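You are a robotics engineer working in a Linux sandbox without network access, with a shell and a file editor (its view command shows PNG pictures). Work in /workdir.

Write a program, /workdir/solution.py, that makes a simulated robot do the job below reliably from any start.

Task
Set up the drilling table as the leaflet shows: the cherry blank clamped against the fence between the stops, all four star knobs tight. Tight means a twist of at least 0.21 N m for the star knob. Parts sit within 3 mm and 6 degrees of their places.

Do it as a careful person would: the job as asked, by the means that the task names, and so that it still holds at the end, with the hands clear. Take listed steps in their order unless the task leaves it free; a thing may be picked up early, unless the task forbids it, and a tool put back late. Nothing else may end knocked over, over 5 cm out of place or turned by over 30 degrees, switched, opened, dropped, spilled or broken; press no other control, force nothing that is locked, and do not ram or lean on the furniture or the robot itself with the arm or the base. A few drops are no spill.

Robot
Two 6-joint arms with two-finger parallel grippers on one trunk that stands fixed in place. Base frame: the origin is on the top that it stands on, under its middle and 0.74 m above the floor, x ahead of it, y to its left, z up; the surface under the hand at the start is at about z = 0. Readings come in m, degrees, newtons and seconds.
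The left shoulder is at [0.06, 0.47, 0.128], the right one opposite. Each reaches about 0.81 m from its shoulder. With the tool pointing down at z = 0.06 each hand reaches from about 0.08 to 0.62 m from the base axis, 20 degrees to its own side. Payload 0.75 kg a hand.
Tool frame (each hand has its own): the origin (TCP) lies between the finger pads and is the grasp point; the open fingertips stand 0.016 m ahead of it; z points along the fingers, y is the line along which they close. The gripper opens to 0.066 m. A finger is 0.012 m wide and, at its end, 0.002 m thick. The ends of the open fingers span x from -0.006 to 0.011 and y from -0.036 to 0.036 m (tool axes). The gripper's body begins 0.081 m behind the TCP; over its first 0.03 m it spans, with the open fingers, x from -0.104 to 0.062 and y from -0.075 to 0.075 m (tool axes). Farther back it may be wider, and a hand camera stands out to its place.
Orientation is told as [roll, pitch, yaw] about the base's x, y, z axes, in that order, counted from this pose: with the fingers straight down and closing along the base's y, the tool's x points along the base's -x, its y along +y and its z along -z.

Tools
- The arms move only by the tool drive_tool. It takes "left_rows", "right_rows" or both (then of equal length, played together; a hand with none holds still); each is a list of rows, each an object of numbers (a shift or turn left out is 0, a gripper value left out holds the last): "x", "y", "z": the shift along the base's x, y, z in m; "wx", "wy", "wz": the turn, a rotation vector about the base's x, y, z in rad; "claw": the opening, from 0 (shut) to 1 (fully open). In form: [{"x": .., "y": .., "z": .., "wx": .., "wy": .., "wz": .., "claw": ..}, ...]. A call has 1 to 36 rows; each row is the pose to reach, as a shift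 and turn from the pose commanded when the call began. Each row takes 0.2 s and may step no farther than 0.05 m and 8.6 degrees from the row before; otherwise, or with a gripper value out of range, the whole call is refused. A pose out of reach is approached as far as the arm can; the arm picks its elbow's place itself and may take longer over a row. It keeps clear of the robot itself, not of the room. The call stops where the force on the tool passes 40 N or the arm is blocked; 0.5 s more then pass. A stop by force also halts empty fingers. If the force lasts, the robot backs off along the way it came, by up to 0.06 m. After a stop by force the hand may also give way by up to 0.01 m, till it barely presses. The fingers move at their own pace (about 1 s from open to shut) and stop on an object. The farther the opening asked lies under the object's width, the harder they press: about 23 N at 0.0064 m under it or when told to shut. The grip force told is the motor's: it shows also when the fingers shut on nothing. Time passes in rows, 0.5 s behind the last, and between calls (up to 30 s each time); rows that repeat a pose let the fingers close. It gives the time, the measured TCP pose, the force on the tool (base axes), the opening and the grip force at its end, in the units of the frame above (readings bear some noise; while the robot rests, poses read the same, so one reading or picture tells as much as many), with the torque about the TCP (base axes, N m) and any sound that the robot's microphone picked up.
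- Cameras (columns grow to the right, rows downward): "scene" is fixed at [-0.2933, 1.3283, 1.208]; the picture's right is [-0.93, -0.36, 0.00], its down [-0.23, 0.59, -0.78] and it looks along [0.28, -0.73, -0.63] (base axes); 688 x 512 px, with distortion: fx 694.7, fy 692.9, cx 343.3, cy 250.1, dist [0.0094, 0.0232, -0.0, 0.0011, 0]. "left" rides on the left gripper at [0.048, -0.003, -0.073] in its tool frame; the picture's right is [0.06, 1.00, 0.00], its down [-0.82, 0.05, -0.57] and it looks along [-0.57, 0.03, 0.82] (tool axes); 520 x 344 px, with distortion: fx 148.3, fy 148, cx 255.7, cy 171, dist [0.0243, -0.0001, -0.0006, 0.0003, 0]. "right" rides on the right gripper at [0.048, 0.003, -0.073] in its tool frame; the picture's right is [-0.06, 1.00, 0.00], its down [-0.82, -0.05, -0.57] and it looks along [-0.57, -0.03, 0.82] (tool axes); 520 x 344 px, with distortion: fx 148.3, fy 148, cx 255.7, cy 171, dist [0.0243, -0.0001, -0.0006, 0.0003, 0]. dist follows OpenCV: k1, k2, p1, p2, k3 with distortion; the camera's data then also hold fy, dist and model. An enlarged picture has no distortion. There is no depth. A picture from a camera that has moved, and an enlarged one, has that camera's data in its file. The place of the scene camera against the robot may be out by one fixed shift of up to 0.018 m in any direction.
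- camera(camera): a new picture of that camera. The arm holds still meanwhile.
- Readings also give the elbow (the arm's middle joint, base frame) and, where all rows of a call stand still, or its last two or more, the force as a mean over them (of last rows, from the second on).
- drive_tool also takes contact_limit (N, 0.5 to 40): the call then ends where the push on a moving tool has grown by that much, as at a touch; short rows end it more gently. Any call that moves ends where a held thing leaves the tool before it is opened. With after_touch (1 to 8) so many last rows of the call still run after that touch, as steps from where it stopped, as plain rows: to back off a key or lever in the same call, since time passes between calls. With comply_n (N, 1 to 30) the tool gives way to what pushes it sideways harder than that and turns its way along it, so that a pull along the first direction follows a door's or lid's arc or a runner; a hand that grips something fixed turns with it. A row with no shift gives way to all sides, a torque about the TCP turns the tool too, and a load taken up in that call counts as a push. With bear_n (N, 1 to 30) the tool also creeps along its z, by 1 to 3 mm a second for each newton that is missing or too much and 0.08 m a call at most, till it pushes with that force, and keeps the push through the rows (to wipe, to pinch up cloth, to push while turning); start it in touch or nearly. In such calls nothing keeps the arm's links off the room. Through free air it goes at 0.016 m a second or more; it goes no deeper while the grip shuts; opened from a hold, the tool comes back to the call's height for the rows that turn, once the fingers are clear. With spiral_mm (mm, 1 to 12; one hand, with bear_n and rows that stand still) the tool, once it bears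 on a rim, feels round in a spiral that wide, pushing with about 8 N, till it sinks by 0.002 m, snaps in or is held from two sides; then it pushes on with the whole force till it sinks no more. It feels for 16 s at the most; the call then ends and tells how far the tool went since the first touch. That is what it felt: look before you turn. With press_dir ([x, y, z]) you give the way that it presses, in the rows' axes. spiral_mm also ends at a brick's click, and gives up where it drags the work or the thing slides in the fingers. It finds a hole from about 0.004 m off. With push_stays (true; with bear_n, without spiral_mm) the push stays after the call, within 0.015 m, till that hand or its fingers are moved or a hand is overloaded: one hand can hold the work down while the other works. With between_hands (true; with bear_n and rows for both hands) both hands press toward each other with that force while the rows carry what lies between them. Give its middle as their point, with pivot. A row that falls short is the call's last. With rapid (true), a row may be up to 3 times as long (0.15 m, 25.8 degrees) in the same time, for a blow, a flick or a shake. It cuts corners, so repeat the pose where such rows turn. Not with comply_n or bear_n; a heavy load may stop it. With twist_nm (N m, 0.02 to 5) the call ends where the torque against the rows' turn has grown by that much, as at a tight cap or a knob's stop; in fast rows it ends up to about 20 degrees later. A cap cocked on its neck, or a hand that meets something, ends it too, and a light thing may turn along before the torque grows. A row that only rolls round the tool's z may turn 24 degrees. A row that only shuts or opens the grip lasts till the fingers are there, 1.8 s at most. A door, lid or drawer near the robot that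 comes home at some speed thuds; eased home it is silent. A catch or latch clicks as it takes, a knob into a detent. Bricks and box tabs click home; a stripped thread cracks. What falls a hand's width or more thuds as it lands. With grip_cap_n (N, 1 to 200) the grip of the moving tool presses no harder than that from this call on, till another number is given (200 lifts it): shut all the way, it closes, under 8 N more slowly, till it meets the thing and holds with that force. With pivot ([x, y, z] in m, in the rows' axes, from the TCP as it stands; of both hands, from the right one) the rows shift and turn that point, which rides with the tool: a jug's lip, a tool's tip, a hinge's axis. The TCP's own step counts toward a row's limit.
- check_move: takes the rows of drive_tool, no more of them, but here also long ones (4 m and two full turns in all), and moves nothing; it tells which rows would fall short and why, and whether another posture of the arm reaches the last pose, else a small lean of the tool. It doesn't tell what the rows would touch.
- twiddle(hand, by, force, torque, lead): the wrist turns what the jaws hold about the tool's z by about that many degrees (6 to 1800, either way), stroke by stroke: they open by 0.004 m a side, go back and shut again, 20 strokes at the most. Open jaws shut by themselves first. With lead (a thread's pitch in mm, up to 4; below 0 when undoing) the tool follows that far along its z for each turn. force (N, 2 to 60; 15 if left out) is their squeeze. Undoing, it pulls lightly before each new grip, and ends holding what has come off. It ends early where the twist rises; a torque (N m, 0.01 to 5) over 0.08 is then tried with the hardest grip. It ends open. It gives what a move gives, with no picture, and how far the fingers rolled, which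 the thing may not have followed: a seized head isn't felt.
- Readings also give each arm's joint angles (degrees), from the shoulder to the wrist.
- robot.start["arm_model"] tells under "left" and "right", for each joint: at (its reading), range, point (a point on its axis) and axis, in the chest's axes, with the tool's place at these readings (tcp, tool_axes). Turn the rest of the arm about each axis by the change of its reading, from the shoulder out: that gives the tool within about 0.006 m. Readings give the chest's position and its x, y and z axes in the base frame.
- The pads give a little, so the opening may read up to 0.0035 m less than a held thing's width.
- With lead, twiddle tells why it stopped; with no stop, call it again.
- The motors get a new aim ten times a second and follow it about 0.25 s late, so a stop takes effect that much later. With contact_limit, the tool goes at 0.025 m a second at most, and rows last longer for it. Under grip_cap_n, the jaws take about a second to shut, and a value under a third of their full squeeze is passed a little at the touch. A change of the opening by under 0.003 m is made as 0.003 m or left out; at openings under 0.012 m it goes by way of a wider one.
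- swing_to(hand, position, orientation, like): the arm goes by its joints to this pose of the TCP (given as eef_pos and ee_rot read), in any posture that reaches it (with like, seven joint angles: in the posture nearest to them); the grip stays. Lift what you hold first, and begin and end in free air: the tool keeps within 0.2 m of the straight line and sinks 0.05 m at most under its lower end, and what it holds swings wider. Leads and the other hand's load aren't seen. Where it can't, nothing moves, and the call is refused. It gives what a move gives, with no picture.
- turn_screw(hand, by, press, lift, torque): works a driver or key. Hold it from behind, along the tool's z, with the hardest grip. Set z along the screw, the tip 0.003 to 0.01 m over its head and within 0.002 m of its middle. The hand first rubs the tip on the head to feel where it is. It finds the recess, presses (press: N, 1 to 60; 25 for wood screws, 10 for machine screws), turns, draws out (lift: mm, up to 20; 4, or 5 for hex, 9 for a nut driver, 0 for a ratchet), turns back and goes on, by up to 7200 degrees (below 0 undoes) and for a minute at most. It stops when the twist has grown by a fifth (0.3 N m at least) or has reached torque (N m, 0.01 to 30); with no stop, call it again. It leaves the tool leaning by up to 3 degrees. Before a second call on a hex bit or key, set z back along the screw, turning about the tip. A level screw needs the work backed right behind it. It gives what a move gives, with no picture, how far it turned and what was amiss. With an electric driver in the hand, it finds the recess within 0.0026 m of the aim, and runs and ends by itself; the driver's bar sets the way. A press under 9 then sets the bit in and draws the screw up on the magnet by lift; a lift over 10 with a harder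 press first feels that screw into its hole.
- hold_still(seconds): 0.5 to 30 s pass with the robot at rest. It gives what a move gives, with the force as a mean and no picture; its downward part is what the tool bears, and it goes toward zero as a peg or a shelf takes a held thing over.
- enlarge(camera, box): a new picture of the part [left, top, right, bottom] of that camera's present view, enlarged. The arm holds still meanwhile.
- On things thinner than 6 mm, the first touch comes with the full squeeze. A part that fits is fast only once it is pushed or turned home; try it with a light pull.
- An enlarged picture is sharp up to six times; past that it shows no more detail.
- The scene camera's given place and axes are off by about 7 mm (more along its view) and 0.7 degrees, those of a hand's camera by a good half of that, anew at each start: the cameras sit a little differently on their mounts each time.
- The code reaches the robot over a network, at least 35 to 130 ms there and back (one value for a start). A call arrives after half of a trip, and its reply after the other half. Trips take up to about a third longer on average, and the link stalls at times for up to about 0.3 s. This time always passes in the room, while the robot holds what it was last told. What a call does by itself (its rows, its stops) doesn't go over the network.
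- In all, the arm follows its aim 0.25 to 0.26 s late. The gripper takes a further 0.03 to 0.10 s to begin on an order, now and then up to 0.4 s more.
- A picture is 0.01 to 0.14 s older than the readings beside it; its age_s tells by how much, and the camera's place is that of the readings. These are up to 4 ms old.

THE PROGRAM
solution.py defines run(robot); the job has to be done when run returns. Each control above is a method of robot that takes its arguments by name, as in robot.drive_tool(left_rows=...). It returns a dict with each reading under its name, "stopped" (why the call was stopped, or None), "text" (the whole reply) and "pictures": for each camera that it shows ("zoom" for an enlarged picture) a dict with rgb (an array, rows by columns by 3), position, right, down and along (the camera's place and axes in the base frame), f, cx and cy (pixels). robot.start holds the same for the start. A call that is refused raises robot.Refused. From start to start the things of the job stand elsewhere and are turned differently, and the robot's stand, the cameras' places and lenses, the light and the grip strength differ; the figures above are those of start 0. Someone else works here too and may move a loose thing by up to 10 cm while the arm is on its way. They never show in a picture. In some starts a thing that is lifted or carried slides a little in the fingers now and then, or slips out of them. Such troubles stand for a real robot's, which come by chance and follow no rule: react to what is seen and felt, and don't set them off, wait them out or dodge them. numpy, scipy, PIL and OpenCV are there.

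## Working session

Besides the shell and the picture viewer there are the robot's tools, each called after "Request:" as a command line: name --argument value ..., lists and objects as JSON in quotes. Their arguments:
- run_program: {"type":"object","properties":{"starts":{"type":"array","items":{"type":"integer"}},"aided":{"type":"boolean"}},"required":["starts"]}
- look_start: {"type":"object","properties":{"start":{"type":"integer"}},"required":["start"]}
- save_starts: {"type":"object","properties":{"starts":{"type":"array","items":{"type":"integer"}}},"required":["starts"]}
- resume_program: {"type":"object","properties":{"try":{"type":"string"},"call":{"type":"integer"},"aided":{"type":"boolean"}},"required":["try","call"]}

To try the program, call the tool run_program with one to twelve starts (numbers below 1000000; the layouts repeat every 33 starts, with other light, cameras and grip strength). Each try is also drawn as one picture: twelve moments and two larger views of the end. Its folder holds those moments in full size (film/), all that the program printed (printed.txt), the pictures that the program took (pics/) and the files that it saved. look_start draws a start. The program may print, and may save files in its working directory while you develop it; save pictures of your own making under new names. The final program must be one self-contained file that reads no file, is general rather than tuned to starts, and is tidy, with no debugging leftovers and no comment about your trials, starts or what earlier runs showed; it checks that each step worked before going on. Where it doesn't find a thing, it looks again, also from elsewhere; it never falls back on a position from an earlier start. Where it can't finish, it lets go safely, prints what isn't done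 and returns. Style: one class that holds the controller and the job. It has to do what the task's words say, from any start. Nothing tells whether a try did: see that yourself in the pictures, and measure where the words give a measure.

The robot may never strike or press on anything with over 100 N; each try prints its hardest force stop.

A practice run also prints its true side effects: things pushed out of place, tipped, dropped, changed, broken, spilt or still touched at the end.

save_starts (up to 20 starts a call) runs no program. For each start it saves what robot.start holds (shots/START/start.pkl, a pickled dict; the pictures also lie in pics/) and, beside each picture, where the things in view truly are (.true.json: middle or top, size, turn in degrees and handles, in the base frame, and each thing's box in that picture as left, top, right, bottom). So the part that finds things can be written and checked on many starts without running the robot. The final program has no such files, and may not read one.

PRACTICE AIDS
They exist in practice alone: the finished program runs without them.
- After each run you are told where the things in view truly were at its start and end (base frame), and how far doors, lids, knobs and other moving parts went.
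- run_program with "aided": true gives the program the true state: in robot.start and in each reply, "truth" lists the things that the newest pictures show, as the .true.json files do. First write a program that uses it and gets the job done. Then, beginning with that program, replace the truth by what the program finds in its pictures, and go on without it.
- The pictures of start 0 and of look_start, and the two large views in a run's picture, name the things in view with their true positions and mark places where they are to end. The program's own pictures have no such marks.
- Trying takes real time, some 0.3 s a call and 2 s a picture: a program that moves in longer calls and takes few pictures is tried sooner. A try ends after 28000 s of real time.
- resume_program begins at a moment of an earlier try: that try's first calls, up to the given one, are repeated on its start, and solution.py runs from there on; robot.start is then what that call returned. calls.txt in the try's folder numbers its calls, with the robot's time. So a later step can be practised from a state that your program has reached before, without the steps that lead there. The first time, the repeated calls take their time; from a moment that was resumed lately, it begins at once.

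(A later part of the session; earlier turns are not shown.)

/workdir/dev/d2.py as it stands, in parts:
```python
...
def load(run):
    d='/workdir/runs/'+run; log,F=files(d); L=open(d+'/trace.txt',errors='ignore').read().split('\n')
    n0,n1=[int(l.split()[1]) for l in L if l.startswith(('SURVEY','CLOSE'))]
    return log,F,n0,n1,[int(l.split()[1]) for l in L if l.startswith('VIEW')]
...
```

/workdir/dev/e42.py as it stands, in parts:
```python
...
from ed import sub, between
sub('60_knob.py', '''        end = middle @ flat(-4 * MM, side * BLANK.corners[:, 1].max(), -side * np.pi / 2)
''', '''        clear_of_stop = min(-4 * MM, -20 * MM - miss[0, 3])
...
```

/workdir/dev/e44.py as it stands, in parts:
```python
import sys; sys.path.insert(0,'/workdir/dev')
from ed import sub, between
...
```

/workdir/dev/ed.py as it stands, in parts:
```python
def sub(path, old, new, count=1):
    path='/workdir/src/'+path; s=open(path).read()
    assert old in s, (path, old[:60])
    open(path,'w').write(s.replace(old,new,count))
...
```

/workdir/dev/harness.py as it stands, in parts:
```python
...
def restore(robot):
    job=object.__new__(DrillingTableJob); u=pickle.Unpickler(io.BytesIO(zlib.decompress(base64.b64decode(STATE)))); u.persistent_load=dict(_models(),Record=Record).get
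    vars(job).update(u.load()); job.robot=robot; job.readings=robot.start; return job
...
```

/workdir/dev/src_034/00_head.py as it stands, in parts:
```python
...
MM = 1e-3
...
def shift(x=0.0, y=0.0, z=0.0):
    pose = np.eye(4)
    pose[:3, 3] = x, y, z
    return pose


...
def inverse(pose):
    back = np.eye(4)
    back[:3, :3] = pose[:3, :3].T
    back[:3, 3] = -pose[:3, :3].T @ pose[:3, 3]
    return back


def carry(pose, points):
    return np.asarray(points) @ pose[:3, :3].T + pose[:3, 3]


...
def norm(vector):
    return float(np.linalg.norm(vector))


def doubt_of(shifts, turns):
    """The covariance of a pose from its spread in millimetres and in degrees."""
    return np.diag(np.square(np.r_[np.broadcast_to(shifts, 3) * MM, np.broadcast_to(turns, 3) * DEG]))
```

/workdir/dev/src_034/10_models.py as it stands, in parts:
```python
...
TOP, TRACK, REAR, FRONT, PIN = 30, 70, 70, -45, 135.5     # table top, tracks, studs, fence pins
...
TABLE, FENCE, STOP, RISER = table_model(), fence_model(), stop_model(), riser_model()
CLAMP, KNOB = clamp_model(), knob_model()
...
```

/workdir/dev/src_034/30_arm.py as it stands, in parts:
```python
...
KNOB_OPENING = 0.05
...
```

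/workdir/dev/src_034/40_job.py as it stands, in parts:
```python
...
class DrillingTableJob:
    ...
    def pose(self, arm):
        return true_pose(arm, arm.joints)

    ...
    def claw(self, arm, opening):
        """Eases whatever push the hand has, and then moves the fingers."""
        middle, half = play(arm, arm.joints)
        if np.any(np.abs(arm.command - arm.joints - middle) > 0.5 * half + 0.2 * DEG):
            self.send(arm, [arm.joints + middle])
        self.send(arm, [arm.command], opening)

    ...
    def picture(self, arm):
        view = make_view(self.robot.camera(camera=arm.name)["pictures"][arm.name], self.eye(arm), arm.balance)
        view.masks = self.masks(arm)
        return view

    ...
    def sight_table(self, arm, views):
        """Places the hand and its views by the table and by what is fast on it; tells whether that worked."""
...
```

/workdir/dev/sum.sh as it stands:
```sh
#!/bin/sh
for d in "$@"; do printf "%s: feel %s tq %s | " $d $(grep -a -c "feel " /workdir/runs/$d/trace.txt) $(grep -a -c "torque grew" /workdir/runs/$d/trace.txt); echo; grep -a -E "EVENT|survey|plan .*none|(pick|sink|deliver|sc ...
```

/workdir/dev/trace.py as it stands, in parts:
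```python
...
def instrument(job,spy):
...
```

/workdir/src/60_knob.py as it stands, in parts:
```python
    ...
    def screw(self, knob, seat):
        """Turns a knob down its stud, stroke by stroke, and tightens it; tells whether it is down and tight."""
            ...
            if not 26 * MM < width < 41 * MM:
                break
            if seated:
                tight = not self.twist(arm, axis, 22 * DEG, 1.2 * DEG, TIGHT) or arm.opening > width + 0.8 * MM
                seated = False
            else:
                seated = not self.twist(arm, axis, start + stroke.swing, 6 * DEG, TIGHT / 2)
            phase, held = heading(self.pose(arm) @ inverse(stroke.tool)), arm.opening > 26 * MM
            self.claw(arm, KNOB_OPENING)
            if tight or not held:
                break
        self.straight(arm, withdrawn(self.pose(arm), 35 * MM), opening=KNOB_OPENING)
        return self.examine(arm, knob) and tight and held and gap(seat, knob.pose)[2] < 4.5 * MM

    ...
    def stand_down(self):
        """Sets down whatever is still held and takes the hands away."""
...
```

View /workdir/runs/038_start136/film.png

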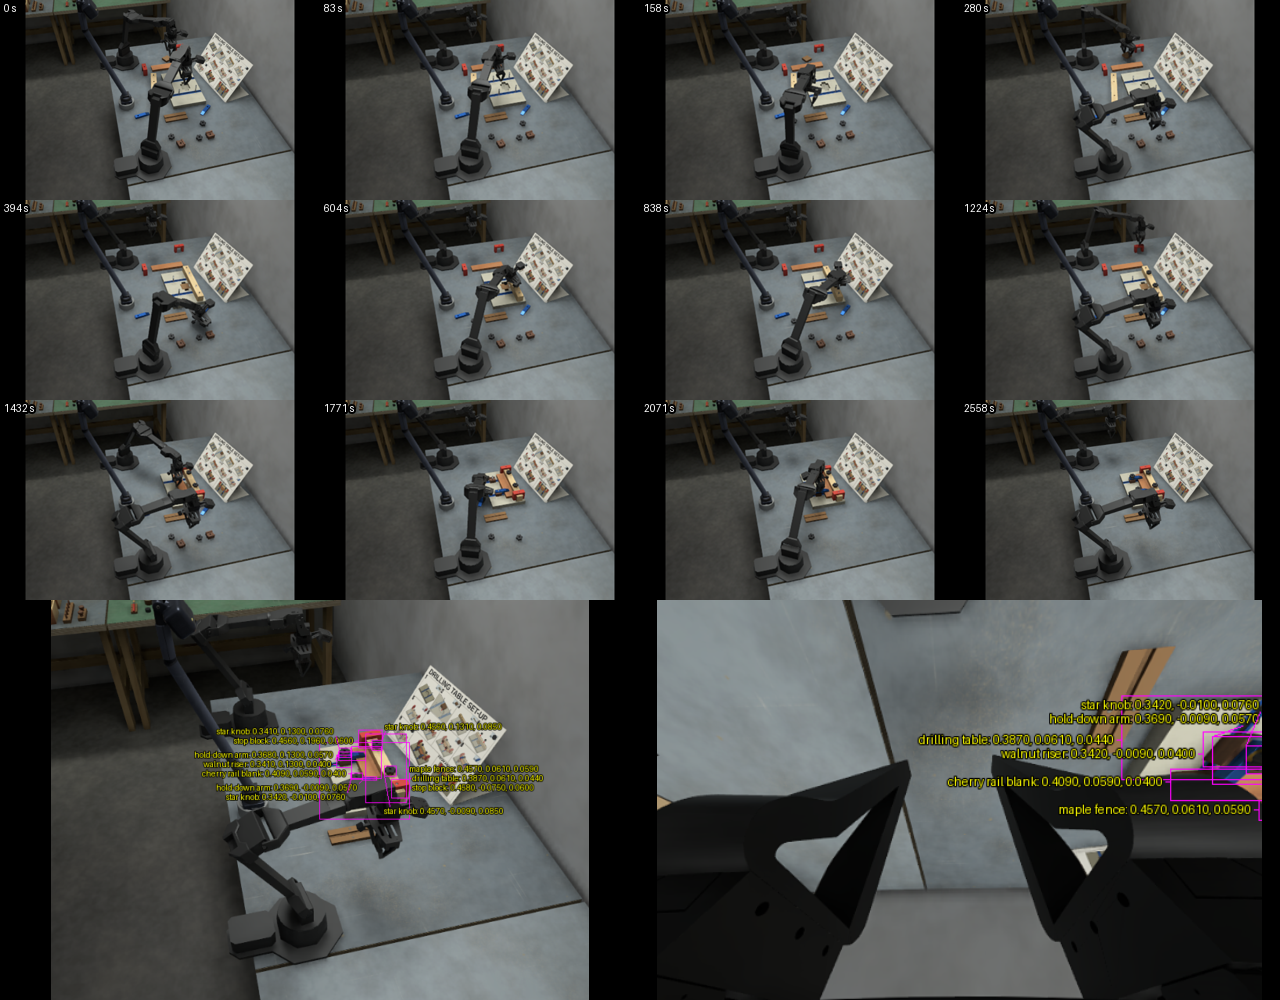

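```bash
cd /workdir && ls runs/038_start136/film; ls shots | head; ls shots/* | head -12; python3 -c "
import json,glob
f=sorted(glob.glob('shots/*/**/*scene*.true.json',recursive=True)+glob.glob('pics/*scene*.true.json')+glob.glob('start0/pics/*true.json'))[0]; print(f); print(json.dumps(json.load(open(f)))[:1500])"
```

```text
00_0s.png
01_83s.png
02_158s.png
03_280s.png
04_394s.png
05_604s.png
06_838s.png
07_1224s.png
08_1432s.png
09_1771s.png
10_2071s.png
11_2558s.png
0
1
10
11
12
13
14
15
16
17
shots/0:
pics
start.pkl

shots/1:
pics
start.pkl

shots/10:
pics
start.pkl

shots/0/pics/000_scene.true.json
{"time_s": 0.0, "things": [{"name": "drilling table", "centre": [0.395, 0.06, 0.044], "size": [0.34, 0.22, 0.088], "yaw": -90.0, "tilt": 0, "foot_top_z": [0.0, 0.088], "box": [192, 209, 296, 312]}, {"name": "backer insert", "centre": [0.453, 0.463, 0.009], "size": [0.056, 0.056, 0.018], "yaw": -73.0, "tilt": 0, "foot_top_z": [0.0, 0.018], "box": [144, 346, 176, 371]}, {"name": "maple fence", "centre": [0.224, 0.021, 0.029], "size": [0.33, 0.04, 0.057], "yaw": -87.0, "tilt": 0, "foot_top_z": [0.0, 0.057], "box": [296, 216, 352, 307]}, {"name": "cherry rail blank", "centre": [0.338, 0.324, 0.01], "size": [0.239, 0.055, 0.019], "yaw": -5.0, "tilt": 0, "foot_top_z": [0.0, 0.019], "box": [186, 304, 283, 356]}, {"name": "stop block", "centre": [0.535, 0.332, 0.029], "size": [0.03, 0.076, 0.058], "yaw": 1.0, "tilt": 0, "foot_top_z": [0.0, 0.058], "box": [144, 285, 175, 325]}, {"name": "walnut riser", "centre": [0.413, -0.427, 0.015], "size": [0.038, 0.04, 0.03], "yaw": -55.0, "tilt": 0, "foot_top_z": [0.0, 0.03], "box": [315, 156, 330, 171]}, {"name": "hold-down arm", "centre": [0.067, -0.151, 0.008], "size": [0.022, 0.094, 0.016], "yaw": 15.0, "tilt": 0, "foot_top_z": [0.0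, 0.016], "box": [397, 227, 407, 253]}, {"name": "stop block", "centre": [0.276, 0.416, 0.029], "size": [0.03, 0.076, 0.058], "yaw": 102.0, "tilt": 0, "foot_top_z": [0.0, 0.058], "box": [219, 343, 258, 374]}, {"name": "walnut riser", "centre": [0.121, -0.045, 0.015], "size": [0.038, 0.04, 0.03], "yaw": 125.0, "til
```

```bash
cd /workdir && cat > dev/e45.py <<'EOF'
import sys; sys.path.insert(0,'/workdir/dev')
from ed import sub, between
sub('60_knob.py', '''            self.claw(arm, KNOB_OPENING)
            if tight or not held:
                break
''', '''            dragged = norm((carry(self.pose(arm), axis) - middle)[:2]) > 3.5 * MM
            self.claw(arm, KNOB_OPENING)
            if tight or not held:
                break
            if dragged:     # the knob is not where the hand took it to be, so the table may have slid
                arm.doubt[12:, 12:] += doubt_of((1.5, 1.5, 0), (0, 0, 0.2))
                self.sight_table(arm, [self.picture(arm)])
''')
EOF
python3 dev/e45.py; cat > dev/x14.py <<'EOF'
def experiment(robot):
    job=restore(robot); instrument(job,robot)
    knob=[p for p in job.parts if p.model is KNOB and norm((inverse(job.table)@p.pose)[:2,3]-(.07,.07))<.01][0]; knob.fitted=True
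    e0=job.examine; n=[0]
    def examine(arm,part,*a):
        r=e0(arm,part,*a); n[0]+=1
        if n[0]==1: arm.errors[12:14]+=(-.003,.002)
        return r
    job.examine=examine
    job.screw(knob,job.table@shift(REAR*MM,TRACK*MM,(TOP+FENCE.top)*MM))
    job.stand_down()
EOF
./mk.sh x14 038_start149 459
```

```text
(no output)
```

Request:
resume_program --try "038_start149" --call 459

```text
start 149: the program ran to its end; ended at 1233 s after 89 calls; force stops 0; side effects: none; picture: runs/040_start149/film.png
truly, at the start (base frame, m): drilling table middle [0.395, 0.06, 0.044], turned -90.0 degrees; backer insert middle [0.231, 0.519, 0.009], turned -35.0 degrees; maple fence middle [0.195, 0.06, 0.029], turned -88.0 degrees; cherry rail blank middle [0.281, 0.324, 0.01], turned 15.0 degrees; stop block middle [0.502, 0.335, 0.029], turned 133.0 degrees; walnut riser middle [0.421, -0.181, 0.015], turned -109.0 degrees; hold-down arm middle [0.108, -0.188, 0.008], turned -100.0 degrees; stop block middle [0.354, 0.513, 0.029], turned -164.0 degrees; walnut riser middle [0.32, -0.18, 0.022], turned -90.0 degrees; hold-down arm middle [0.41, -0.309, 0.008], turned 89.0 degrees; star knob middle [0.191, -0.3, 0.011], turned -84.0 degrees; star knob middle [0.12, -0.355, 0.011], turned 65.0 degrees; star knob middle [0.254, -0.227, 0.011], turned -67.0 degrees; star knob middle [0.229, -0.355, 0.011], turned -11.0 degrees; drilling table leaflet middle [0.69, 0.063, 0.133], turned -82.0 degrees
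truly, at the end (base frame, m): drilling table middle [0.394, 0.06, 0.044], turned -91.0 degrees; backer insert middle [0.414, 0.06, 0.021], turned -90.0 degrees; maple fence middle [0.464, 0.058, 0.059], turned -90.0 degrees; cherry rail blank middle [0.281, 0.324, 0.01], turned 15.0 degrees; stop block middle [0.502, 0.335, 0.029], turned 133.0 degrees; walnut riser middle [0.421, -0.181, 0.015], turned -109.0 degrees; hold-down arm middle [0.108, -0.188, 0.008], turned -100.0 degrees; stop block middle [0.354, 0.513, 0.029], turned -164.0 degrees; walnut riser middle [0.32, -0.18, 0.022], turned -90.0 degrees; hold-down arm middle [0.41, -0.309, 0.008], turned 89.0 degrees; star knob middle [0.463, -0.011, 0.085], turned -150.0 degrees; star knob middle [0.12, -0.355, 0.011], turned 65.0 degrees; star knob middle [0.254, -0.227, 0.011], turned -67.0 degrees; star knob middle [0.465, 0.129, 0.085], turned 11.0 degrees
cpu 4 calls 90
```

```bash
cd /workdir; grep -v "claw.*50.0 ->" runs/040_start149/trace.txt | cut -c1-110
```

```text
 choose_stroke 1-0 left cost 3.2 swing 120 slant 0
 travel 1-1 True l z138.0 err -0.2 0.4 1.2 0.1 -0.0 0.1 F [1, -2, 1]
 examine 2-3 True star knob 0.78 69.5 70.4 85.0 -1.4 -0.4 105.1
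 follow 4-4 True l z123.0 err 0.3 -0.6 0.5 0.1 0.1 -0.1 F [11, -9, 2]
 follow 5-5 True l z98.0 err 0.3 -0.2 0.2 -0.1 0.0 0.1 F [10, -8, 2]
 follow 6-6 True l z98.0 err -0.5 -0.3 0.7 -0.1 -0.2 0.0 F [5, -4, 2]
 claw 7-7 0.0 -> 32.3 26.3 N
  follow 8-9 True l z98.5 err 2.4 2.8 0.1 0.3 0.1 0.5 F [-7, 6, 0]
 twist 8-9 True 235 by 6.0 tq 0.15 now -159.2 M [-0.22, -0.15, 0.05] op 32.1
 follow 12-13 True l z98.0 err -0.3 -1.1 -2.4 0.2 0.1 -0.3 F [13, -11, 3]
 claw 14-14 0.0 -> 30.9 26.3 N
  follow 15-16 True l z94.5 err 2.5 1.6 -0.4 0.1 -0.1 0.5 F [11, -6, 1]
 twist 15-16 True 240 by 6.0 tq 0.15 now -159.4 M [0.2, 0.31, 0.02] op 30.7
 follow 18-19 True l z98.0 err -0.5 -1.8 -0.2 0.1 0.2 -0.2 F [6, -5, 1]
 follow 20-20 True l z98.0 err -0.1 -0.2 0.4 -0.2 -0.1 -0.0 F [7, -6, 1]
 claw 21-21 0.0 -> 32.3 26.0 N
  follow 22-23 True l z98.0 err 0.0 0.7 -0.1 -0.0 0.0 0.2 F [-4, 2, 0]
 twist 22-23 True 240 by 6.0 tq 0.15 now -159.5 M [0.06, -0.04, 0.09] op 32.1
 follow 25-26 True l z98.0 err 0.1 -0.7 -1.4 0.0 0.1 0.1 F [7, -6, 1]
 claw 27-27 0.0 -> 32.8 25.8 N
  follow 28-29 True l z94.8 err 1.7 2.7 -1.1 0.2 0.1 0.2 F [13, -10, 3]
 twist 28-29 True 240 by 6.0 tq 0.15 now -159.5 M [0.23, 0.29, 0.01] op 31.3
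 follow 32-33 True l z98.0 err 0.7 -0.7 -0.5 0.0 0.0 0.0 F [6, -6, 0]
 claw 34-34 0.0 -> 33.2 25.7 N
  follow 35-36 True l z96.9 err 2.1 4.0 0.3 0.6 0.4 0.6 F [-10, 9, -1]
 twist 35-36 True 240 by 6.0 tq 0.15 now -159.0 M [-0.15, -0.17, 0.03] op 32.8
 follow 39-40 True l z98.0 err -0.1 -0.2 -1.3 0.1 0.1 0.0 F [-5, 4, -3]
 claw 41-41 0.0 -> 33.2 25.8 N
  follow 42-43 True l z96.0 err 0.7 1.5 0.5 0.3 0.2 0.2 F [-2, 2, 1]
 twist 42-43 True 241 by 6.0 tq 0.15 now -159.4 M [-0.2, -0.22, 0.03] op 33.2
 follow 46-47 True l z98.0 err 0.0 0.5 -1.3 0.1 0.1 -0.1 F [8, -6, 0]
 claw 48-48 0.0 -> 33.2 26.0 N
  follow 49-50 True l z95.6 err -0.2 1.5 0.1 0.4 0.4 0.3 F [-4, 2, -1]
 twist 49-50 True 240 by 6.0 tq 0.15 now -159.5 M [-0.25, -0.02, 0.1] op 33.0
 follow 53-54 True l z98.0 err 1.0 -0.1 -0.5 0.0 -0.1 0.1 F [11, -10, 1]
 claw 55-55 0.0 -> 33.6 26.2 N
  follow 56-57 True l z96.6 err 1.7 3.7 0.4 0.5 0.1 0.6 F [-7, 8, -4]
 twist 56-57 True 240 by 6.0 tq 0.15 now -159.1 M [-0.37, -0.27, 0.08] op 33.2
 follow 60-61 True l z98.0 err 0.1 0.6 -0.2 0.1 0.0 -0.0 F [13, -12, 2]
 claw 62-62 0.0 -> 33.6 26.0 N
  follow 63-64 True l z96.6 err 0.8 2.0 0.4 0.4 0.1 0.3 F [1, 0, -1]
 twist 63-64 True 241 by 6.0 tq 0.15 now -159.5 M [-0.01, -0.02, 0.07] op 33.2
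 follow 67-68 True l z98.0 err 1.5 0.6 -0.9 0.0 0.1 -0.0 F [11, -8, 1]
 follow 69-69 True l z98.0 err 0.5 1.5 2.8 -0.1 -0.1 -0.0 F [3, -2, 0]
 follow 70-70 True l z98.0 err -0.7 0.1 -1.0 0.0 -0.1 -0.1 F [12, -11, 2]
 claw 71-71 0.0 -> 33.4 26.0 N
   EVENT 72 left stopped in row 9 (left hand): the torque grew by the amount asked; the commanded pose is now 
  follow 72-72 False l z94.5 err -1.3 0.0 0.7 -0.3 0.0 -162.0 F [1, -2, 3]
 twist 72-72 False 240 by 6.0 tq 0.15 now 38.2 M [-0.14, -0.28, -0.13] op 33.2
 m 75 drilling table 0.93 172 0.2 3.7 -0.1 0.1 0.0 -0.0
 follow 76-76 True l z98.0 err 0.6 0.3 13.8 -1.3 0.1 0.9 F [-12, 10, -6]
 follow 77-77 True l z98.0 err 0.7 -2.0 -4.0 0.2 -0.0 -0.1 F [12, -10, 4]
 follow 78-78 True l z98.0 err -0.5 -1.2 -4.6 0.1 0.3 -0.1 F [0, 0, -1]
 follow 79-79 True l z98.0 err 1.4 -0.7 -2.1 -0.1 0.0 0.1 F [13, -10, 3]
 follow 80-80 True l z98.0 err 0.1 -1.2 0.4 -0.0 -0.1 -0.0 F [10, -8, 3]
 claw 81-81 0.0 -> 33.4 26.2 N
   EVENT 82 left stopped in row 7 (left hand): the torque grew by the amount asked; the commanded pose is now 
  follow 82-82 False l z98.3 err -0.1 -0.0 -0.0 -0.0 0.1 17.9 F [0, 0, 1]
 twist 82-82 False 22 by 1.2 tq 0.30 now -25.9 M [0.06, -0.05, 0.02] op 33.4
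 follow 85-85 True l z134.1 err 1.9 -1.5 9.5 -0.8 -1.0 0.3 F [14, -11, 6]
 examine 86-87 True star knob 0.76 69.2 70.4 78.0 -1.6 -0.5 131.2
screw 1-87 True
park 89-89 None
```

```bash
cd /workdir && sed -i 's/axis) - middle)\[:2\]) > 3.5 \* MM/axis) - middle)[:2]) > 2.5 * MM/' src/60_knob.py && grep -n "dragged" src/60_knob.py && ./mk.sh && python3 dev/lint.py && ./mk.sh x8
```

```text
56:            dragged = norm((carry(self.pose(arm), axis) - middle)[:2]) > 2.5 * MM
60:            if dragged:     # the knob is not where the hand took it to be, so the table may have slid
unused ['_', '__init__']
undefined set()
1851 lines; longest 120
```

Request:
run_program --starts '[152,162,163,165,170,175,176,181,182,192]'

```text
start 152: the program ran to its end; ended at 2604 s after 1124 calls; force stops 0; side effects: none; picture: runs/041_start152/film.png
truly, at the start (base frame, m): drilling table middle [0.395, 0.06, 0.044], turned -90.0 degrees; backer insert middle [0.644, 0.333, 0.009], turned 152.0 degrees; maple fence middle [0.225, 0.06, 0.029], turned -90.0 degrees; cherry rail blank middle [0.438, 0.296, 0.01], turned 174.0 degrees; stop block middle [0.08, 0.176, 0.029], turned 32.0 degrees; walnut riser middle [0.113, 0.035, 0.015], turned -143.0 degrees; hold-down arm middle [0.453, -0.374, 0.008], turned 111.0 degrees; stop block middle [0.274, 0.395, 0.029], turned 95.0 degrees; walnut riser middle [0.143, -0.069, 0.015], turned -57.0 degrees; hold-down arm middle [0.493, -0.26, 0.008], turned -6.0 degrees; star knob middle [0.178, -0.226, 0.011], turned -75.0 degrees; star knob middle [0.208, -0.339, 0.011], turned -94.0 degrees; star knob middle [0.371, -0.235, 0.011], turned -31.0 degrees; star knob middle [0.305, -0.313, 0.011], turned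 -61.0 degrees; drilling table leaflet middle [0.694, -0.031, 0.133], turned -84.0 degrees
truly, at the end (base frame, m): drilling table middle [0.394, 0.06, 0.044], turned -90.0 degrees; backer insert middle [0.414, 0.06, 0.021], turned 180.0 degrees; maple fence middle [0.465, 0.059, 0.059], turned -90.0 degrees; cherry rail blank middle [0.417, 0.059, 0.04], turned 90.0 degrees; stop block middle [0.465, -0.076, 0.06], turned -90.0 degrees; walnut riser middle [0.349, -0.01, 0.04], turned 90.0 degrees; hold-down arm middle [0.376, -0.01, 0.057], turned -90.0 degrees; stop block middle [0.465, 0.194, 0.06], turned 90.0 degrees; walnut riser middle [0.349, 0.13, 0.04], turned -90.0 degrees; hold-down arm middle [0.375, 0.13, 0.057], turned -90.0 degrees; star knob middle [0.349, -0.01, 0.076], turned 160.0 degrees; star knob middle [0.349, 0.13, 0.076], turned 12.0 degrees; star knob middle [0.464, -0.01, 0.085], turned -85.0 degrees; star knob middle [0.464, 0.13, 0.085], turned -16.0 degrees
The drilling table is set up.
cpu 193 calls 1125

start 162: the program ran to its end; ended at 2421 s after 1003 calls; force stops 0; side effects: none; picture: runs/041_start162/film.png
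truly, at the start (base frame, m): drilling table middle [0.295, 0.06, 0.044], turned -90.0 degrees; backer insert middle [0.398, 0.489, 0.009], turned -65.0 degrees; maple fence middle [0.112, 0.043, 0.029], turned -98.0 degrees; cherry rail blank middle [0.285, 0.293, 0.01], turned -4.0 degrees; stop block middle [0.021, 0.157, 0.029], turned 170.0 degrees; walnut riser middle [0.351, -0.311, 0.015], turned -109.0 degrees; hold-down arm middle [0.326, -0.144, 0.008], turned -97.0 degrees; stop block middle [0.278, 0.385, 0.029], turned 25.0 degrees; walnut riser middle [-0.06, -0.252, 0.015], turned -118.0 degrees; hold-down arm middle [0.366, -0.199, 0.008], turned -100.0 degrees; star knob middle [0.061, -0.183, 0.011], turned -70.0 degrees; star knob middle [0.241, -0.415, 0.011], turned 9.0 degrees; star knob middle [0.182, -0.258, 0.011], turned -66.0 degrees; star knob middle [0.26, -0.333, 0.011], turned 132.0 degrees; drilling table leaflet middle [0.573, 0.062, 0.133], turned -101.0 degrees
truly, at the end (base frame, m): drilling table middle [0.291, 0.06, 0.044], turned -89.0 degrees; backer insert middle [0.311, 0.06, 0.021], turned -89.0 degrees; maple fence middle [0.362, 0.061, 0.059], turned -89.0 degrees; cherry rail blank middle [0.314, 0.061, 0.04], turned -89.0 degrees; stop block middle [0.365, -0.074, 0.06], turned 91.0 degrees; walnut riser middle [0.247, -0.011, 0.04], turned -89.0 degrees; hold-down arm middle [0.271, 0.13, 0.057], turned -89.0 degrees; stop block middle [0.359, 0.197, 0.06], turned 91.0 degrees; walnut riser middle [0.246, 0.129, 0.04], turned -89.0 degrees; hold-down arm middle [0.275, -0.011, 0.057], turned -89.0 degrees; star knob middle [0.363, -0.009, 0.085], turned -117.0 degrees; star knob middle [0.245, 0.129, 0.076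], turned -32.0 degrees; star knob middle [0.36, 0.131, 0.085], turned 159.0 degrees; star knob middle [0.248, -0.011, 0.076], turned 118.0 degrees
The drilling table is set up.
cpu 209 calls 1004

start 163: the program ran to its end; ended at 1741 s after 675 calls; force stops 0; side effects: none; picture: runs/041_start163/film.png
truly, at the start (base frame, m): drilling table middle [0.295, 0.06, 0.044], turned -90.0 degrees; backer insert middle [0.372, 0.52, 0.009], turned 143.0 degrees; maple fence middle [0.094, 0.039, 0.029], turned -88.0 degrees; cherry rail blank middle [0.255, 0.348, 0.01], turned 15.0 degrees; stop block middle [-0.039, 0.223, 0.029], turned 66.0 degrees; walnut riser middle [0.405, -0.153, 0.015], turned 118.0 degrees; hold-down arm middle [0.299, -0.258, 0.008], turned -145.0 degrees; stop block middle [0.494, 0.434, 0.029], turned 61.0 degrees; walnut riser middle [0.289, -0.355, 0.015], turned 86.0 degrees; hold-down arm middle [0.431, -0.298, 0.008], turned -122.0 degrees; star knob middle [0.09, -0.221, 0.011], turned -60.0 degrees; star knob middle [0.018, -0.197, 0.011], turned 63.0 degrees; star knob middle [0.203, -0.272, 0.011], turned 145.0 degrees; star knob middle [0.194, -0.344, 0.011], turned -60.0 degrees; drilling table leaflet middle [0.561, 0.133, 0.133], turned -79.0 degrees
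truly, at the end (base frame, m): drilling table middle [0.293, 0.061, 0.044], turned -90.0 degrees; backer insert middle [0.313, 0.061, 0.021], turned -180.0 degrees; maple fence middle [0.364, 0.061, 0.059], turned -90.0 degrees; cherry rail blank middle [0.317, 0.401, 0.01], turned 17.0 degrees; stop block middle [0.365, -0.075, 0.06], turned -90.0 degrees; walnut riser middle [0.405, -0.153, 0.015], turned 118.0 degrees; hold-down arm middle [0.299, -0.258, 0.008], turned -145.0 degrees; stop block middle [0.363, 0.196, 0.06], turned -90.0 degrees; walnut riser middle [0.289, -0.355, 0.015], turned 86.0 degrees; hold-down arm middle [0.431, -0.298, 0.008], turned -122.0 degrees; star knob middle [0.09, -0.221, 0.011], turned -60.0 degrees; star knob middle [0.363, -0.009, 0.085], turned 16.0 degrees; star knob middle [0.363, 0.131, 0.085], turned 179.0 degrees; star knob middle [0.194, -0.344, 0.011], turned -60.0 degrees
Stopped: the cherry blank is not in its place. Not done: lay the blank against the fence; fit the risers; fit the hold-down arms; tighten the arms' knobs; check the result.
cpu 241 calls 676

start 165: the program ran to its end; ended at 2590 s after 1090 calls; force stops 0; side effects: none; picture: runs/041_start165/film.png
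truly, at the start (base frame, m): drilling table middle [0.395, 0.06, 0.044], turned -90.0 degrees; backer insert middle [0.453, 0.463, 0.009], turned -73.0 degrees; maple fence middle [0.224, 0.021, 0.029], turned -87.0 degrees; cherry rail blank middle [0.338, 0.324, 0.01], turned -5.0 degrees; stop block middle [0.535, 0.332, 0.029], turned 1.0 degrees; walnut riser middle [0.413, -0.427, 0.015], turned -55.0 degrees; hold-down arm middle [0.067, -0.151, 0.008], turned 15.0 degrees; stop block middle [0.276, 0.416, 0.029], turned 102.0 degrees; walnut riser middle [0.121, -0.045, 0.015], turned 125.0 degrees; hold-down arm middle [0.134, -0.254, 0.008], turned -128.0 degrees; star knob middle [0.22, -0.263, 0.011], turned -108.0 degrees; star knob middle [0.202, -0.335, 0.011], turned -85.0 degrees; star knob middle [0.288, -0.281, 0.011], turned -71.0 degrees; star knob middle [0.346, -0.376, 0.011], turned -5.0 degrees; drilling table leaflet middle [0.67, -0.041, 0.133], turned -87.0 degrees
truly, at the end (base frame, m): drilling table middle [0.393, 0.061, 0.044], turned -90.0 degrees; backer insert middle [0.413, 0.061, 0.021], turned -90.0 degrees; maple fence middle [0.464, 0.061, 0.059], turned -90.0 degrees; cherry rail blank middle [0.416, 0.06, 0.04], turned -90.0 degrees; stop block middle [0.464, 0.197, 0.06], turned 90.0 degrees; walnut riser middle [0.348, -0.009, 0.04], turned -90.0 degrees; hold-down arm middle [0.376, 0.13, 0.057], turned -90.0 degrees; stop block middle [0.463, -0.075, 0.06], turned -89.0 degrees; walnut riser middle [0.348, 0.13, 0.04], turned 90.0 degrees; hold-down arm middle [0.376, -0.009, 0.057], turned -90.0 degrees; star knob middle [0.463, 0.131, 0.085], turned -41.0 degrees; star knob middle [0.348, 0.131, 0.076],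 turned 114.0 degrees; star knob middle [0.463, -0.009, 0.085], turned -60.0 degrees; star knob middle [0.348, -0.009, 0.076], turned -21.0 degrees
The drilling table is set up.
cpu 190 calls 1091

start 170: the program ran to its end; ended at 2864 s after 1219 calls; force stops 0; side effects: none; picture: runs/041_start170/film.png
truly, at the start (base frame, m): drilling table middle [0.395, 0.06, 0.044], turned -90.0 degrees; backer insert middle [0.677, 0.281, 0.009], turned -153.0 degrees; maple fence middle [0.191, 0.065, 0.029], turned 102.0 degrees; cherry rail blank middle [0.281, 0.301, 0.01], turned 3.0 degrees; stop block middle [0.371, 0.476, 0.029], turned -125.0 degrees; walnut riser middle [0.321, -0.3, 0.015], turned -151.0 degrees; hold-down arm middle [0.438, -0.176, 0.008], turned -96.0 degrees; stop block middle [0.221, 0.404, 0.029], turned 149.0 degrees; walnut riser middle [0.188, -0.181, 0.015], turned 137.0 degrees; hold-down arm middle [0.423, -0.312, 0.008], turned -55.0 degrees; star knob middle [0.23, -0.256, 0.011], turned -86.0 degrees; star knob middle [0.174, -0.31, 0.011], turned 174.0 degrees; star knob middle [0.372, -0.231, 0.011], turned -61.0 degrees; star knob middle [0.339, -0.379, 0.011], turned -4.0 degrees; drilling table leaflet middle [0.681, -0.025, 0.133], turned -80.0 degrees
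truly, at the end (base frame, m): drilling table middle [0.393, 0.059, 0.044], turned -90.0 degrees; backer insert middle [0.413, 0.058, 0.021], turned 90.0 degrees; maple fence middle [0.462, 0.059, 0.059], turned 89.0 degrees; cherry rail blank middle [0.415, 0.06, 0.04], turned -91.0 degrees; stop block middle [0.461, -0.076, 0.06], turned 89.0 degrees; walnut riser middle [0.347, -0.011, 0.04], turned -90.0 degrees; hold-down arm middle [0.375, 0.128, 0.057], turned -90.0 degrees; stop block middle [0.464, 0.195, 0.06], turned -91.0 degrees; walnut riser middle [0.348, 0.129, 0.04], turned -91.0 degrees; hold-down arm middle [0.375, -0.011, 0.057], turned -90.0 degrees; star knob middle [0.347, -0.011, 0.076], turned -107.0 degrees; star knob middle [0.348, 0.129, 0.076], turned 74.0 degrees; star knob middle [0.462, -0.012, 0.085], turned -89.0 degrees; star knob middle [0.463, 0.128, 0.085], turned 3.0 degrees
The drilling table is set up.
cpu 259 calls 1220

start 175: the program ran to its end; ended at 2394 s after 1007 calls; force stops 0; side effects: none; picture: runs/041_start175/film.png
truly, at the start (base frame, m): drilling table middle [0.395, 0.01, 0.044], turned -90.0 degrees; backer insert middle [0.432, 0.367, 0.009], turned 24.0 degrees; maple fence middle [0.24, 0.004, 0.029], turned -89.0 degrees; cherry rail blank middle [0.339, 0.277, 0.01], turned -2.0 degrees; stop block middle [0.156, 0.11, 0.029], turned 167.0 degrees; walnut riser middle [0.447, -0.238, 0.015], turned -87.0 degrees; hold-down arm middle [0.541, -0.361, 0.008], turned -39.0 degrees; stop block middle [0.078, 0.278, 0.029], turned -11.0 degrees; walnut riser middle [0.29, -0.443, 0.015], turned -61.0 degrees; hold-down arm middle [0.529, -0.232, 0.008], turned 25.0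 degrees; star knob middle [0.236, -0.323, 0.011], turned -89.0 degrees; star knob middle [0.154, -0.303, 0.011], turned -86.0 degrees; star knob middle [0.36, -0.322, 0.011], turned -64.0 degrees; star knob middle [0.364, -0.428, 0.011], turned -39.0 degrees; drilling table leaflet middle [0.688, 0.097, 0.133], turned -99.0 degrees
truly, at the end (base frame, m): drilling table middle [0.394, 0.01, 0.044], turned -90.0 degrees; backer insert middle [0.414, 0.01, 0.021], turned 90.0 degrees; maple fence middle [0.465, 0.009, 0.059], turned -90.0 degrees; cherry rail blank middle [0.417, 0.009, 0.04], turned -90.0 degrees; stop block middle [0.464, -0.127, 0.06], turned 90.0 degrees; walnut riser middle [0.348, -0.061, 0.04], turned -90.0 degrees; hold-down arm middle [0.376, -0.06, 0.057], turned -90.0 degrees; stop block middle [0.465, 0.145, 0.06], turned 90.0 degrees; walnut riser middle [0.35, 0.08, 0.04], turned -90.0 degrees; hold-down arm middle [0.376, 0.08, 0.057], turned -90.0 degrees; star knob middle [0.349, 0.08, 0.076], turned -74.0 degrees; star knob middle [0.349, -0.06, 0.076], turned -122.0 degrees; star knob middle [0.464, -0.06, 0.085], turned -97.0 degrees; star knob middle [0.464, 0.08, 0.085], turned 27.0 degrees
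The drilling table is set up.
cpu 165 calls 1008

start 176: the program ran to its end; ended at 3116 s after 1378 calls; force stops 0; side effects: none; picture: runs/041_start176/film.png
truly, at the start (base frame, m): drilling table middle [0.395, 0.06, 0.044], turned -90.0 degrees; backer insert middle [0.458, 0.436, 0.009], turned 114.0 degrees; maple fence middle [0.233, 0.043, 0.029], turned -87.0 degrees; cherry rail blank middle [0.255, 0.297, 0.01], turned 8.0 degrees; stop block middle [0.124, 0.197, 0.029], turned -75.0 degrees; walnut riser middle [0.324, -0.444, 0.015], turned 167.0 degrees; hold-down arm middle [0.542, -0.168, 0.008], turned 77.0 degrees; stop block middle [0.243, 0.389, 0.029], turned -65.0 degrees; walnut riser middle [0.386, -0.304, 0.015], turned -26.0 degrees; hold-down arm middle [0.092, -0.309, 0.008], turned -176.0 degrees; star knob middle [0.216, -0.265, 0.011], turned -97.0 degrees; star knob middle [0.217, -0.358, 0.011], turned -110.0 degrees; star knob middle [0.431, -0.244, 0.011], turned -81.0 degrees; star knob middle [0.316, -0.356, 0.011], turned 11.0 degrees; drilling table leaflet middle [0.629, 0.177, 0.133], turned -91.0 degrees
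truly, at the end (base frame, m): drilling table middle [0.385, 0.064, 0.044], turned -87.0 degrees; backer insert middle [0.405, 0.066, 0.021], turned 93.0 degrees; maple fence middle [0.456, 0.067, 0.059], turned -87.0 degrees; cherry rail blank middle [0.408, 0.065, 0.04], turned -87.0 degrees; stop block middle [0.463, -0.069, 0.06], turned -86.0 degrees; walnut riser middle [0.343, -0.008, 0.04], turned -87.0 degrees; hold-down arm middle [0.364, 0.134, 0.057], turned -87.0 degrees; stop block middle [0.448, 0.202, 0.06], turned -87.0 degrees; walnut riser middle [0.337, 0.133, 0.04], turned -87.0 degrees; hold-down arm middle [0.371, -0.006, 0.057], turned -87.0 degrees; star knob middle [0.344, -0.008, 0.076], turned 60.0 degrees; star knob middle [0.452, 0.138, 0.085], turned -87.0 degrees; star knob middle [0.458, -0.002, 0.085], turned -79.0 degrees; star knob middle [0.337, 0.132, 0.076], turned 16.0 degrees
The drilling table is set up.
cpu 290 calls 1379

start 181: the program ran to its end; ended at 2728 s after 1248 calls; force stops 0; side effects: none; picture: runs/041_start181/film.png
truly, at the start (base frame, m): drilling table middle [0.395, 0.06, 0.044], turned -90.0 degrees; backer insert middle [0.629, 0.277, 0.009], turned 38.0 degrees; maple fence middle [0.208, 0.024, 0.029], turned -92.0 degrees; cherry rail blank middle [0.345, 0.322, 0.01], turned 1.0 degrees; stop block middle [0.075, 0.102, 0.029], turned -5.0 degrees; walnut riser middle [0.108, 0.004, 0.015], turned 82.0 degrees; hold-down arm middle [0.458, -0.172, 0.008], turned 74.0 degrees; stop block middle [0.208, 0.466, 0.029], turned -170.0 degrees; walnut riser middle [0.025, -0.291, 0.015], turned 31.0 degrees; hold-down arm middle [0.41, -0.413, 0.008], turned -149.0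 degrees; star knob middle [0.112, -0.226, 0.011], turned -104.0 degrees; star knob middle [0.142, -0.288, 0.011], turned -46.0 degrees; star knob middle [0.377, -0.253, 0.011], turned 30.0 degrees; star knob middle [0.255, -0.234, 0.011], turned -11.0 degrees; drilling table leaflet middle [0.638, -0.024, 0.133], turned -87.0 degrees
truly, at the end (base frame, m): drilling table middle [0.391, 0.062, 0.044], turned -89.0 degrees; backer insert middle [0.411, 0.062, 0.021], turned 91.0 degrees; maple fence middle [0.462, 0.062, 0.059], turned -89.0 degrees; cherry rail blank middle [0.414, 0.063, 0.04], turned -89.0 degrees; stop block middle [0.464, -0.074, 0.06], turned -88.0 degrees; walnut riser middle [0.347, -0.009, 0.04], turned 91.0 degrees; hold-down arm middle [0.372, 0.132, 0.057], turned -89.0 degrees; stop block middle [0.459, 0.198, 0.06], turned -89.0 degrees; walnut riser middle [0.345, 0.131, 0.04], turned -89.0 degrees; hold-down arm middle [0.374, -0.009, 0.057], turned -89.0 degrees; star knob middle [0.347, -0.009, 0.076], turned -105.0 degrees; star knob middle [0.46, 0.133, 0.085], turned -41.0 degrees; star knob middle [0.462, -0.007, 0.085], turned -12.0 degrees; star knob middle [0.345, 0.131, 0.076], turned -59.0 degrees
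The drilling table is set up.
cpu 235 calls 1249

start 182: the program ran to its end; ended at 2718 s after 1210 calls; force stops 0; side effects: none; picture: runs/041_start182/film.png
truly, at the start (base frame, m): drilling table middle [0.395, 0.06, 0.044], turned -90.0 degrees; backer insert middle [0.23, 0.519, 0.009], turned -35.0 degrees; maple fence middle [0.195, 0.06, 0.029], turned -88.0 degrees; cherry rail blank middle [0.281, 0.324, 0.01], turned 15.0 degrees; stop block middle [0.502, 0.335, 0.029], turned 133.0 degrees; walnut riser middle [0.421, -0.181, 0.015], turned -109.0 degrees; hold-down arm middle [0.108, -0.188, 0.008], turned -100.0 degrees; stop block middle [0.354, 0.514, 0.029], turned -164.0 degrees; walnut riser middle [0.32, -0.18, 0.022], turned -90.0 degrees; hold-down arm middle [0.41, -0.309, 0.008], turned 89.0 degrees; star knob middle [0.191, -0.3, 0.011], turned -84.0 degrees; star knob middle [0.12, -0.355, 0.011], turned 65.0 degrees; star knob middle [0.254, -0.227, 0.011], turned -67.0 degrees; star knob middle [0.229, -0.355, 0.011], turned -11.0 degrees; drilling table leaflet middle [0.69, 0.063, 0.133], turned -82.0 degrees
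truly, at the end (base frame, m): drilling table middle [0.391, 0.058, 0.044], turned -90.0 degrees; backer insert middle [0.411, 0.059, 0.021], turned -90.0 degrees; maple fence middle [0.461, 0.059, 0.059], turned -89.0 degrees; cherry rail blank middle [0.414, 0.059, 0.04], turned -89.0 degrees; stop block middle [0.463, -0.076, 0.06], turned -89.0 degrees; walnut riser middle [0.347, -0.012, 0.04], turned -90.0 degrees; hold-down arm middle [0.374, -0.011, 0.057], turned -89.0 degrees; stop block middle [0.46, 0.195, 0.06], turned -90.0 degrees; walnut riser middle [0.346, 0.129, 0.04], turned -90.0 degrees; hold-down arm middle [0.372, 0.129, 0.057], turned -90.0 degrees; star knob middle [0.461, -0.012, 0.085], turned -135.0 degrees; star knob middle [0.346, 0.128, 0.076], turned 161.0 degrees; star knob middle [0.346, -0.012, 0.076], turned -148.0 degrees; star knob middle [0.461, 0.128, 0.085], turned -28.0 degrees
The drilling table is set up.
cpu 218 calls 1211

start 192: the program ran to its end; ended at 2598 s after 1090 calls; force stops 0; side effects: none; picture: runs/041_start192/film.png
truly, at the start (base frame, m): drilling table middle [0.395, -0.04, 0.044], turned -90.0 degrees; backer insert middle [0.442, 0.365, 0.009], turned -64.0 degrees; maple fence middle [0.237, -0.032, 0.029], turned -92.0 degrees; cherry rail blank middle [0.468, 0.211, 0.01], turned 6.0 degrees; stop block middle [0.199, 0.266, 0.029], turned -84.0 degrees; walnut riser middle [0.327, -0.482, 0.015], turned -14.0 degrees; hold-down arm middle [0.114, -0.293, 0.008], turned 94.0 degrees; stop block middle [0.325, 0.387, 0.029], turned -92.0 degrees; walnut riser middle [0.165, -0.178, 0.015], turned -117.0 degrees; hold-down arm middle [0.483, -0.316, 0.008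], turned -22.0 degrees; star knob middle [0.183, -0.387, 0.011], turned -114.0 degrees; star knob middle [0.241, -0.482, 0.011], turned 8.0 degrees; star knob middle [0.267, -0.339, 0.011], turned -61.0 degrees; star knob middle [0.408, -0.38, 0.011], turned -29.0 degrees; drilling table leaflet middle [0.68, -0.123, 0.133], turned -90.0 degrees
truly, at the end (base frame, m): drilling table middle [0.394, -0.04, 0.044], turned -90.0 degrees; backer insert middle [0.414, -0.039, 0.021], turned -90.0 degrees; maple fence middle [0.464, -0.039, 0.059], turned -90.0 degrees; cherry rail blank middle [0.416, -0.04, 0.04], turned -90.0 degrees; stop block middle [0.465, 0.097, 0.06], turned -90.0 degrees; walnut riser middle [0.348, 0.03, 0.04], turned 90.0 degrees; hold-down arm middle [0.376, 0.029, 0.057], turned -90.0 degrees; stop block middle [0.463, -0.175, 0.06], turned 91.0 degrees; walnut riser middle [0.349, -0.11, 0.04], turned -90.0 degrees; hold-down arm middle [0.376, -0.11, 0.057], turned -90.0 degrees; star knob middle [0.349, -0.11, 0.076], turned -137.0 degrees; star knob middle [0.349, 0.03, 0.076], turned 14.0 degrees; star knob middle [0.464, 0.03, 0.085], turned -160.0 degrees; star knob middle [0.464, -0.11, 0.085], turned -58.0 degrees
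The drilling table is set up.
cpu 173 calls 1091
```

```bash
cd /workdir; ls; ls runs 2>/dev/null | tail -20; sh dev/sum.sh 041_start163
```

```text
__pycache__
dev
mk.sh
pics
runs
shots
solution.py
src
start0
v
038_start136
038_start138
038_start139
038_start140
038_start144
038_start146
038_start147
038_start149
039_start132
040_start149
041_start152
041_start162
041_start163
041_start165
041_start170
041_start175
041_start176
041_start181
041_start182
041_start192
041_start163: feel 1 tq 4 | 
  examine 508-509 False cherry blank 0.00 -40.2 288.4 -0.2 1.7 -1.5 105.0
  survey 510-550 [arm arm riser riser knob knob blank@10]
  pick 507-550 False
  deliver 507-550 False
  plan 551-550 none
  survey 551-591 [arm arm riser riser knob knob blank@10]
  plan 592-591 none
  survey 592-632 [arm arm riser riser knob knob blank@10]
  plan 633-632 none
  survey 633-673 [arm arm riser riser knob knob blank@10]
  plan 674-673 none
```

```bash
cd /workdir; ls runs/041_start163 runs/041_start163/film; grep -v "^ *[0-9]" runs/041_start163/printed.txt | tail -60 | cut -c1-250; cat dev/st.py
```

```text
runs/041_start163:
calls.txt
film
film.png
log.pkl
pics
printed.txt
snaps.z
solution.py
trace.txt

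runs/041_start163/film:
00_0s.png
01_72s.png
02_141s.png
03_180s.png
04_284s.png
05_398s.png
06_560s.png
07_779s.png
08_1078s.png
09_1262s.png
10_1498s.png
11_1741s.png
Stopped: the cherry blank is not in its place. Not done: lay the blank against the fence; fit the risers; fit the hold-down arms; tighten the arms' knobs; check the result.
cpu 241 calls 676
import sys,glob,pickle,os,zlib,base64
os.chdir('/tmp')
ns={'__name__':'x'}; exec(compile(''.join(open(f).read() for f in sorted(glob.glob('/workdir/src/*.py'))+['/workdir/dev/harness.py','/workdir/dev/trace.py']),'src','exec'),ns); globals().update({k:v for k,v in ns.items() if k!='__name__'})
np.set_printoptions(linewidth=200,suppress=True,precision=2)
def state(run,call):
    d='/workdir/runs/'+run; s=pickle.loads(zlib.decompress(open(d+'/snaps.z','rb').read()))[call]
    ns['STATE']=base64.b64encode(zlib.compress(s)); log=pickle.load(open(d+'/log.pkl','rb'))
    return restore(Record(start=log[call][2]))
```

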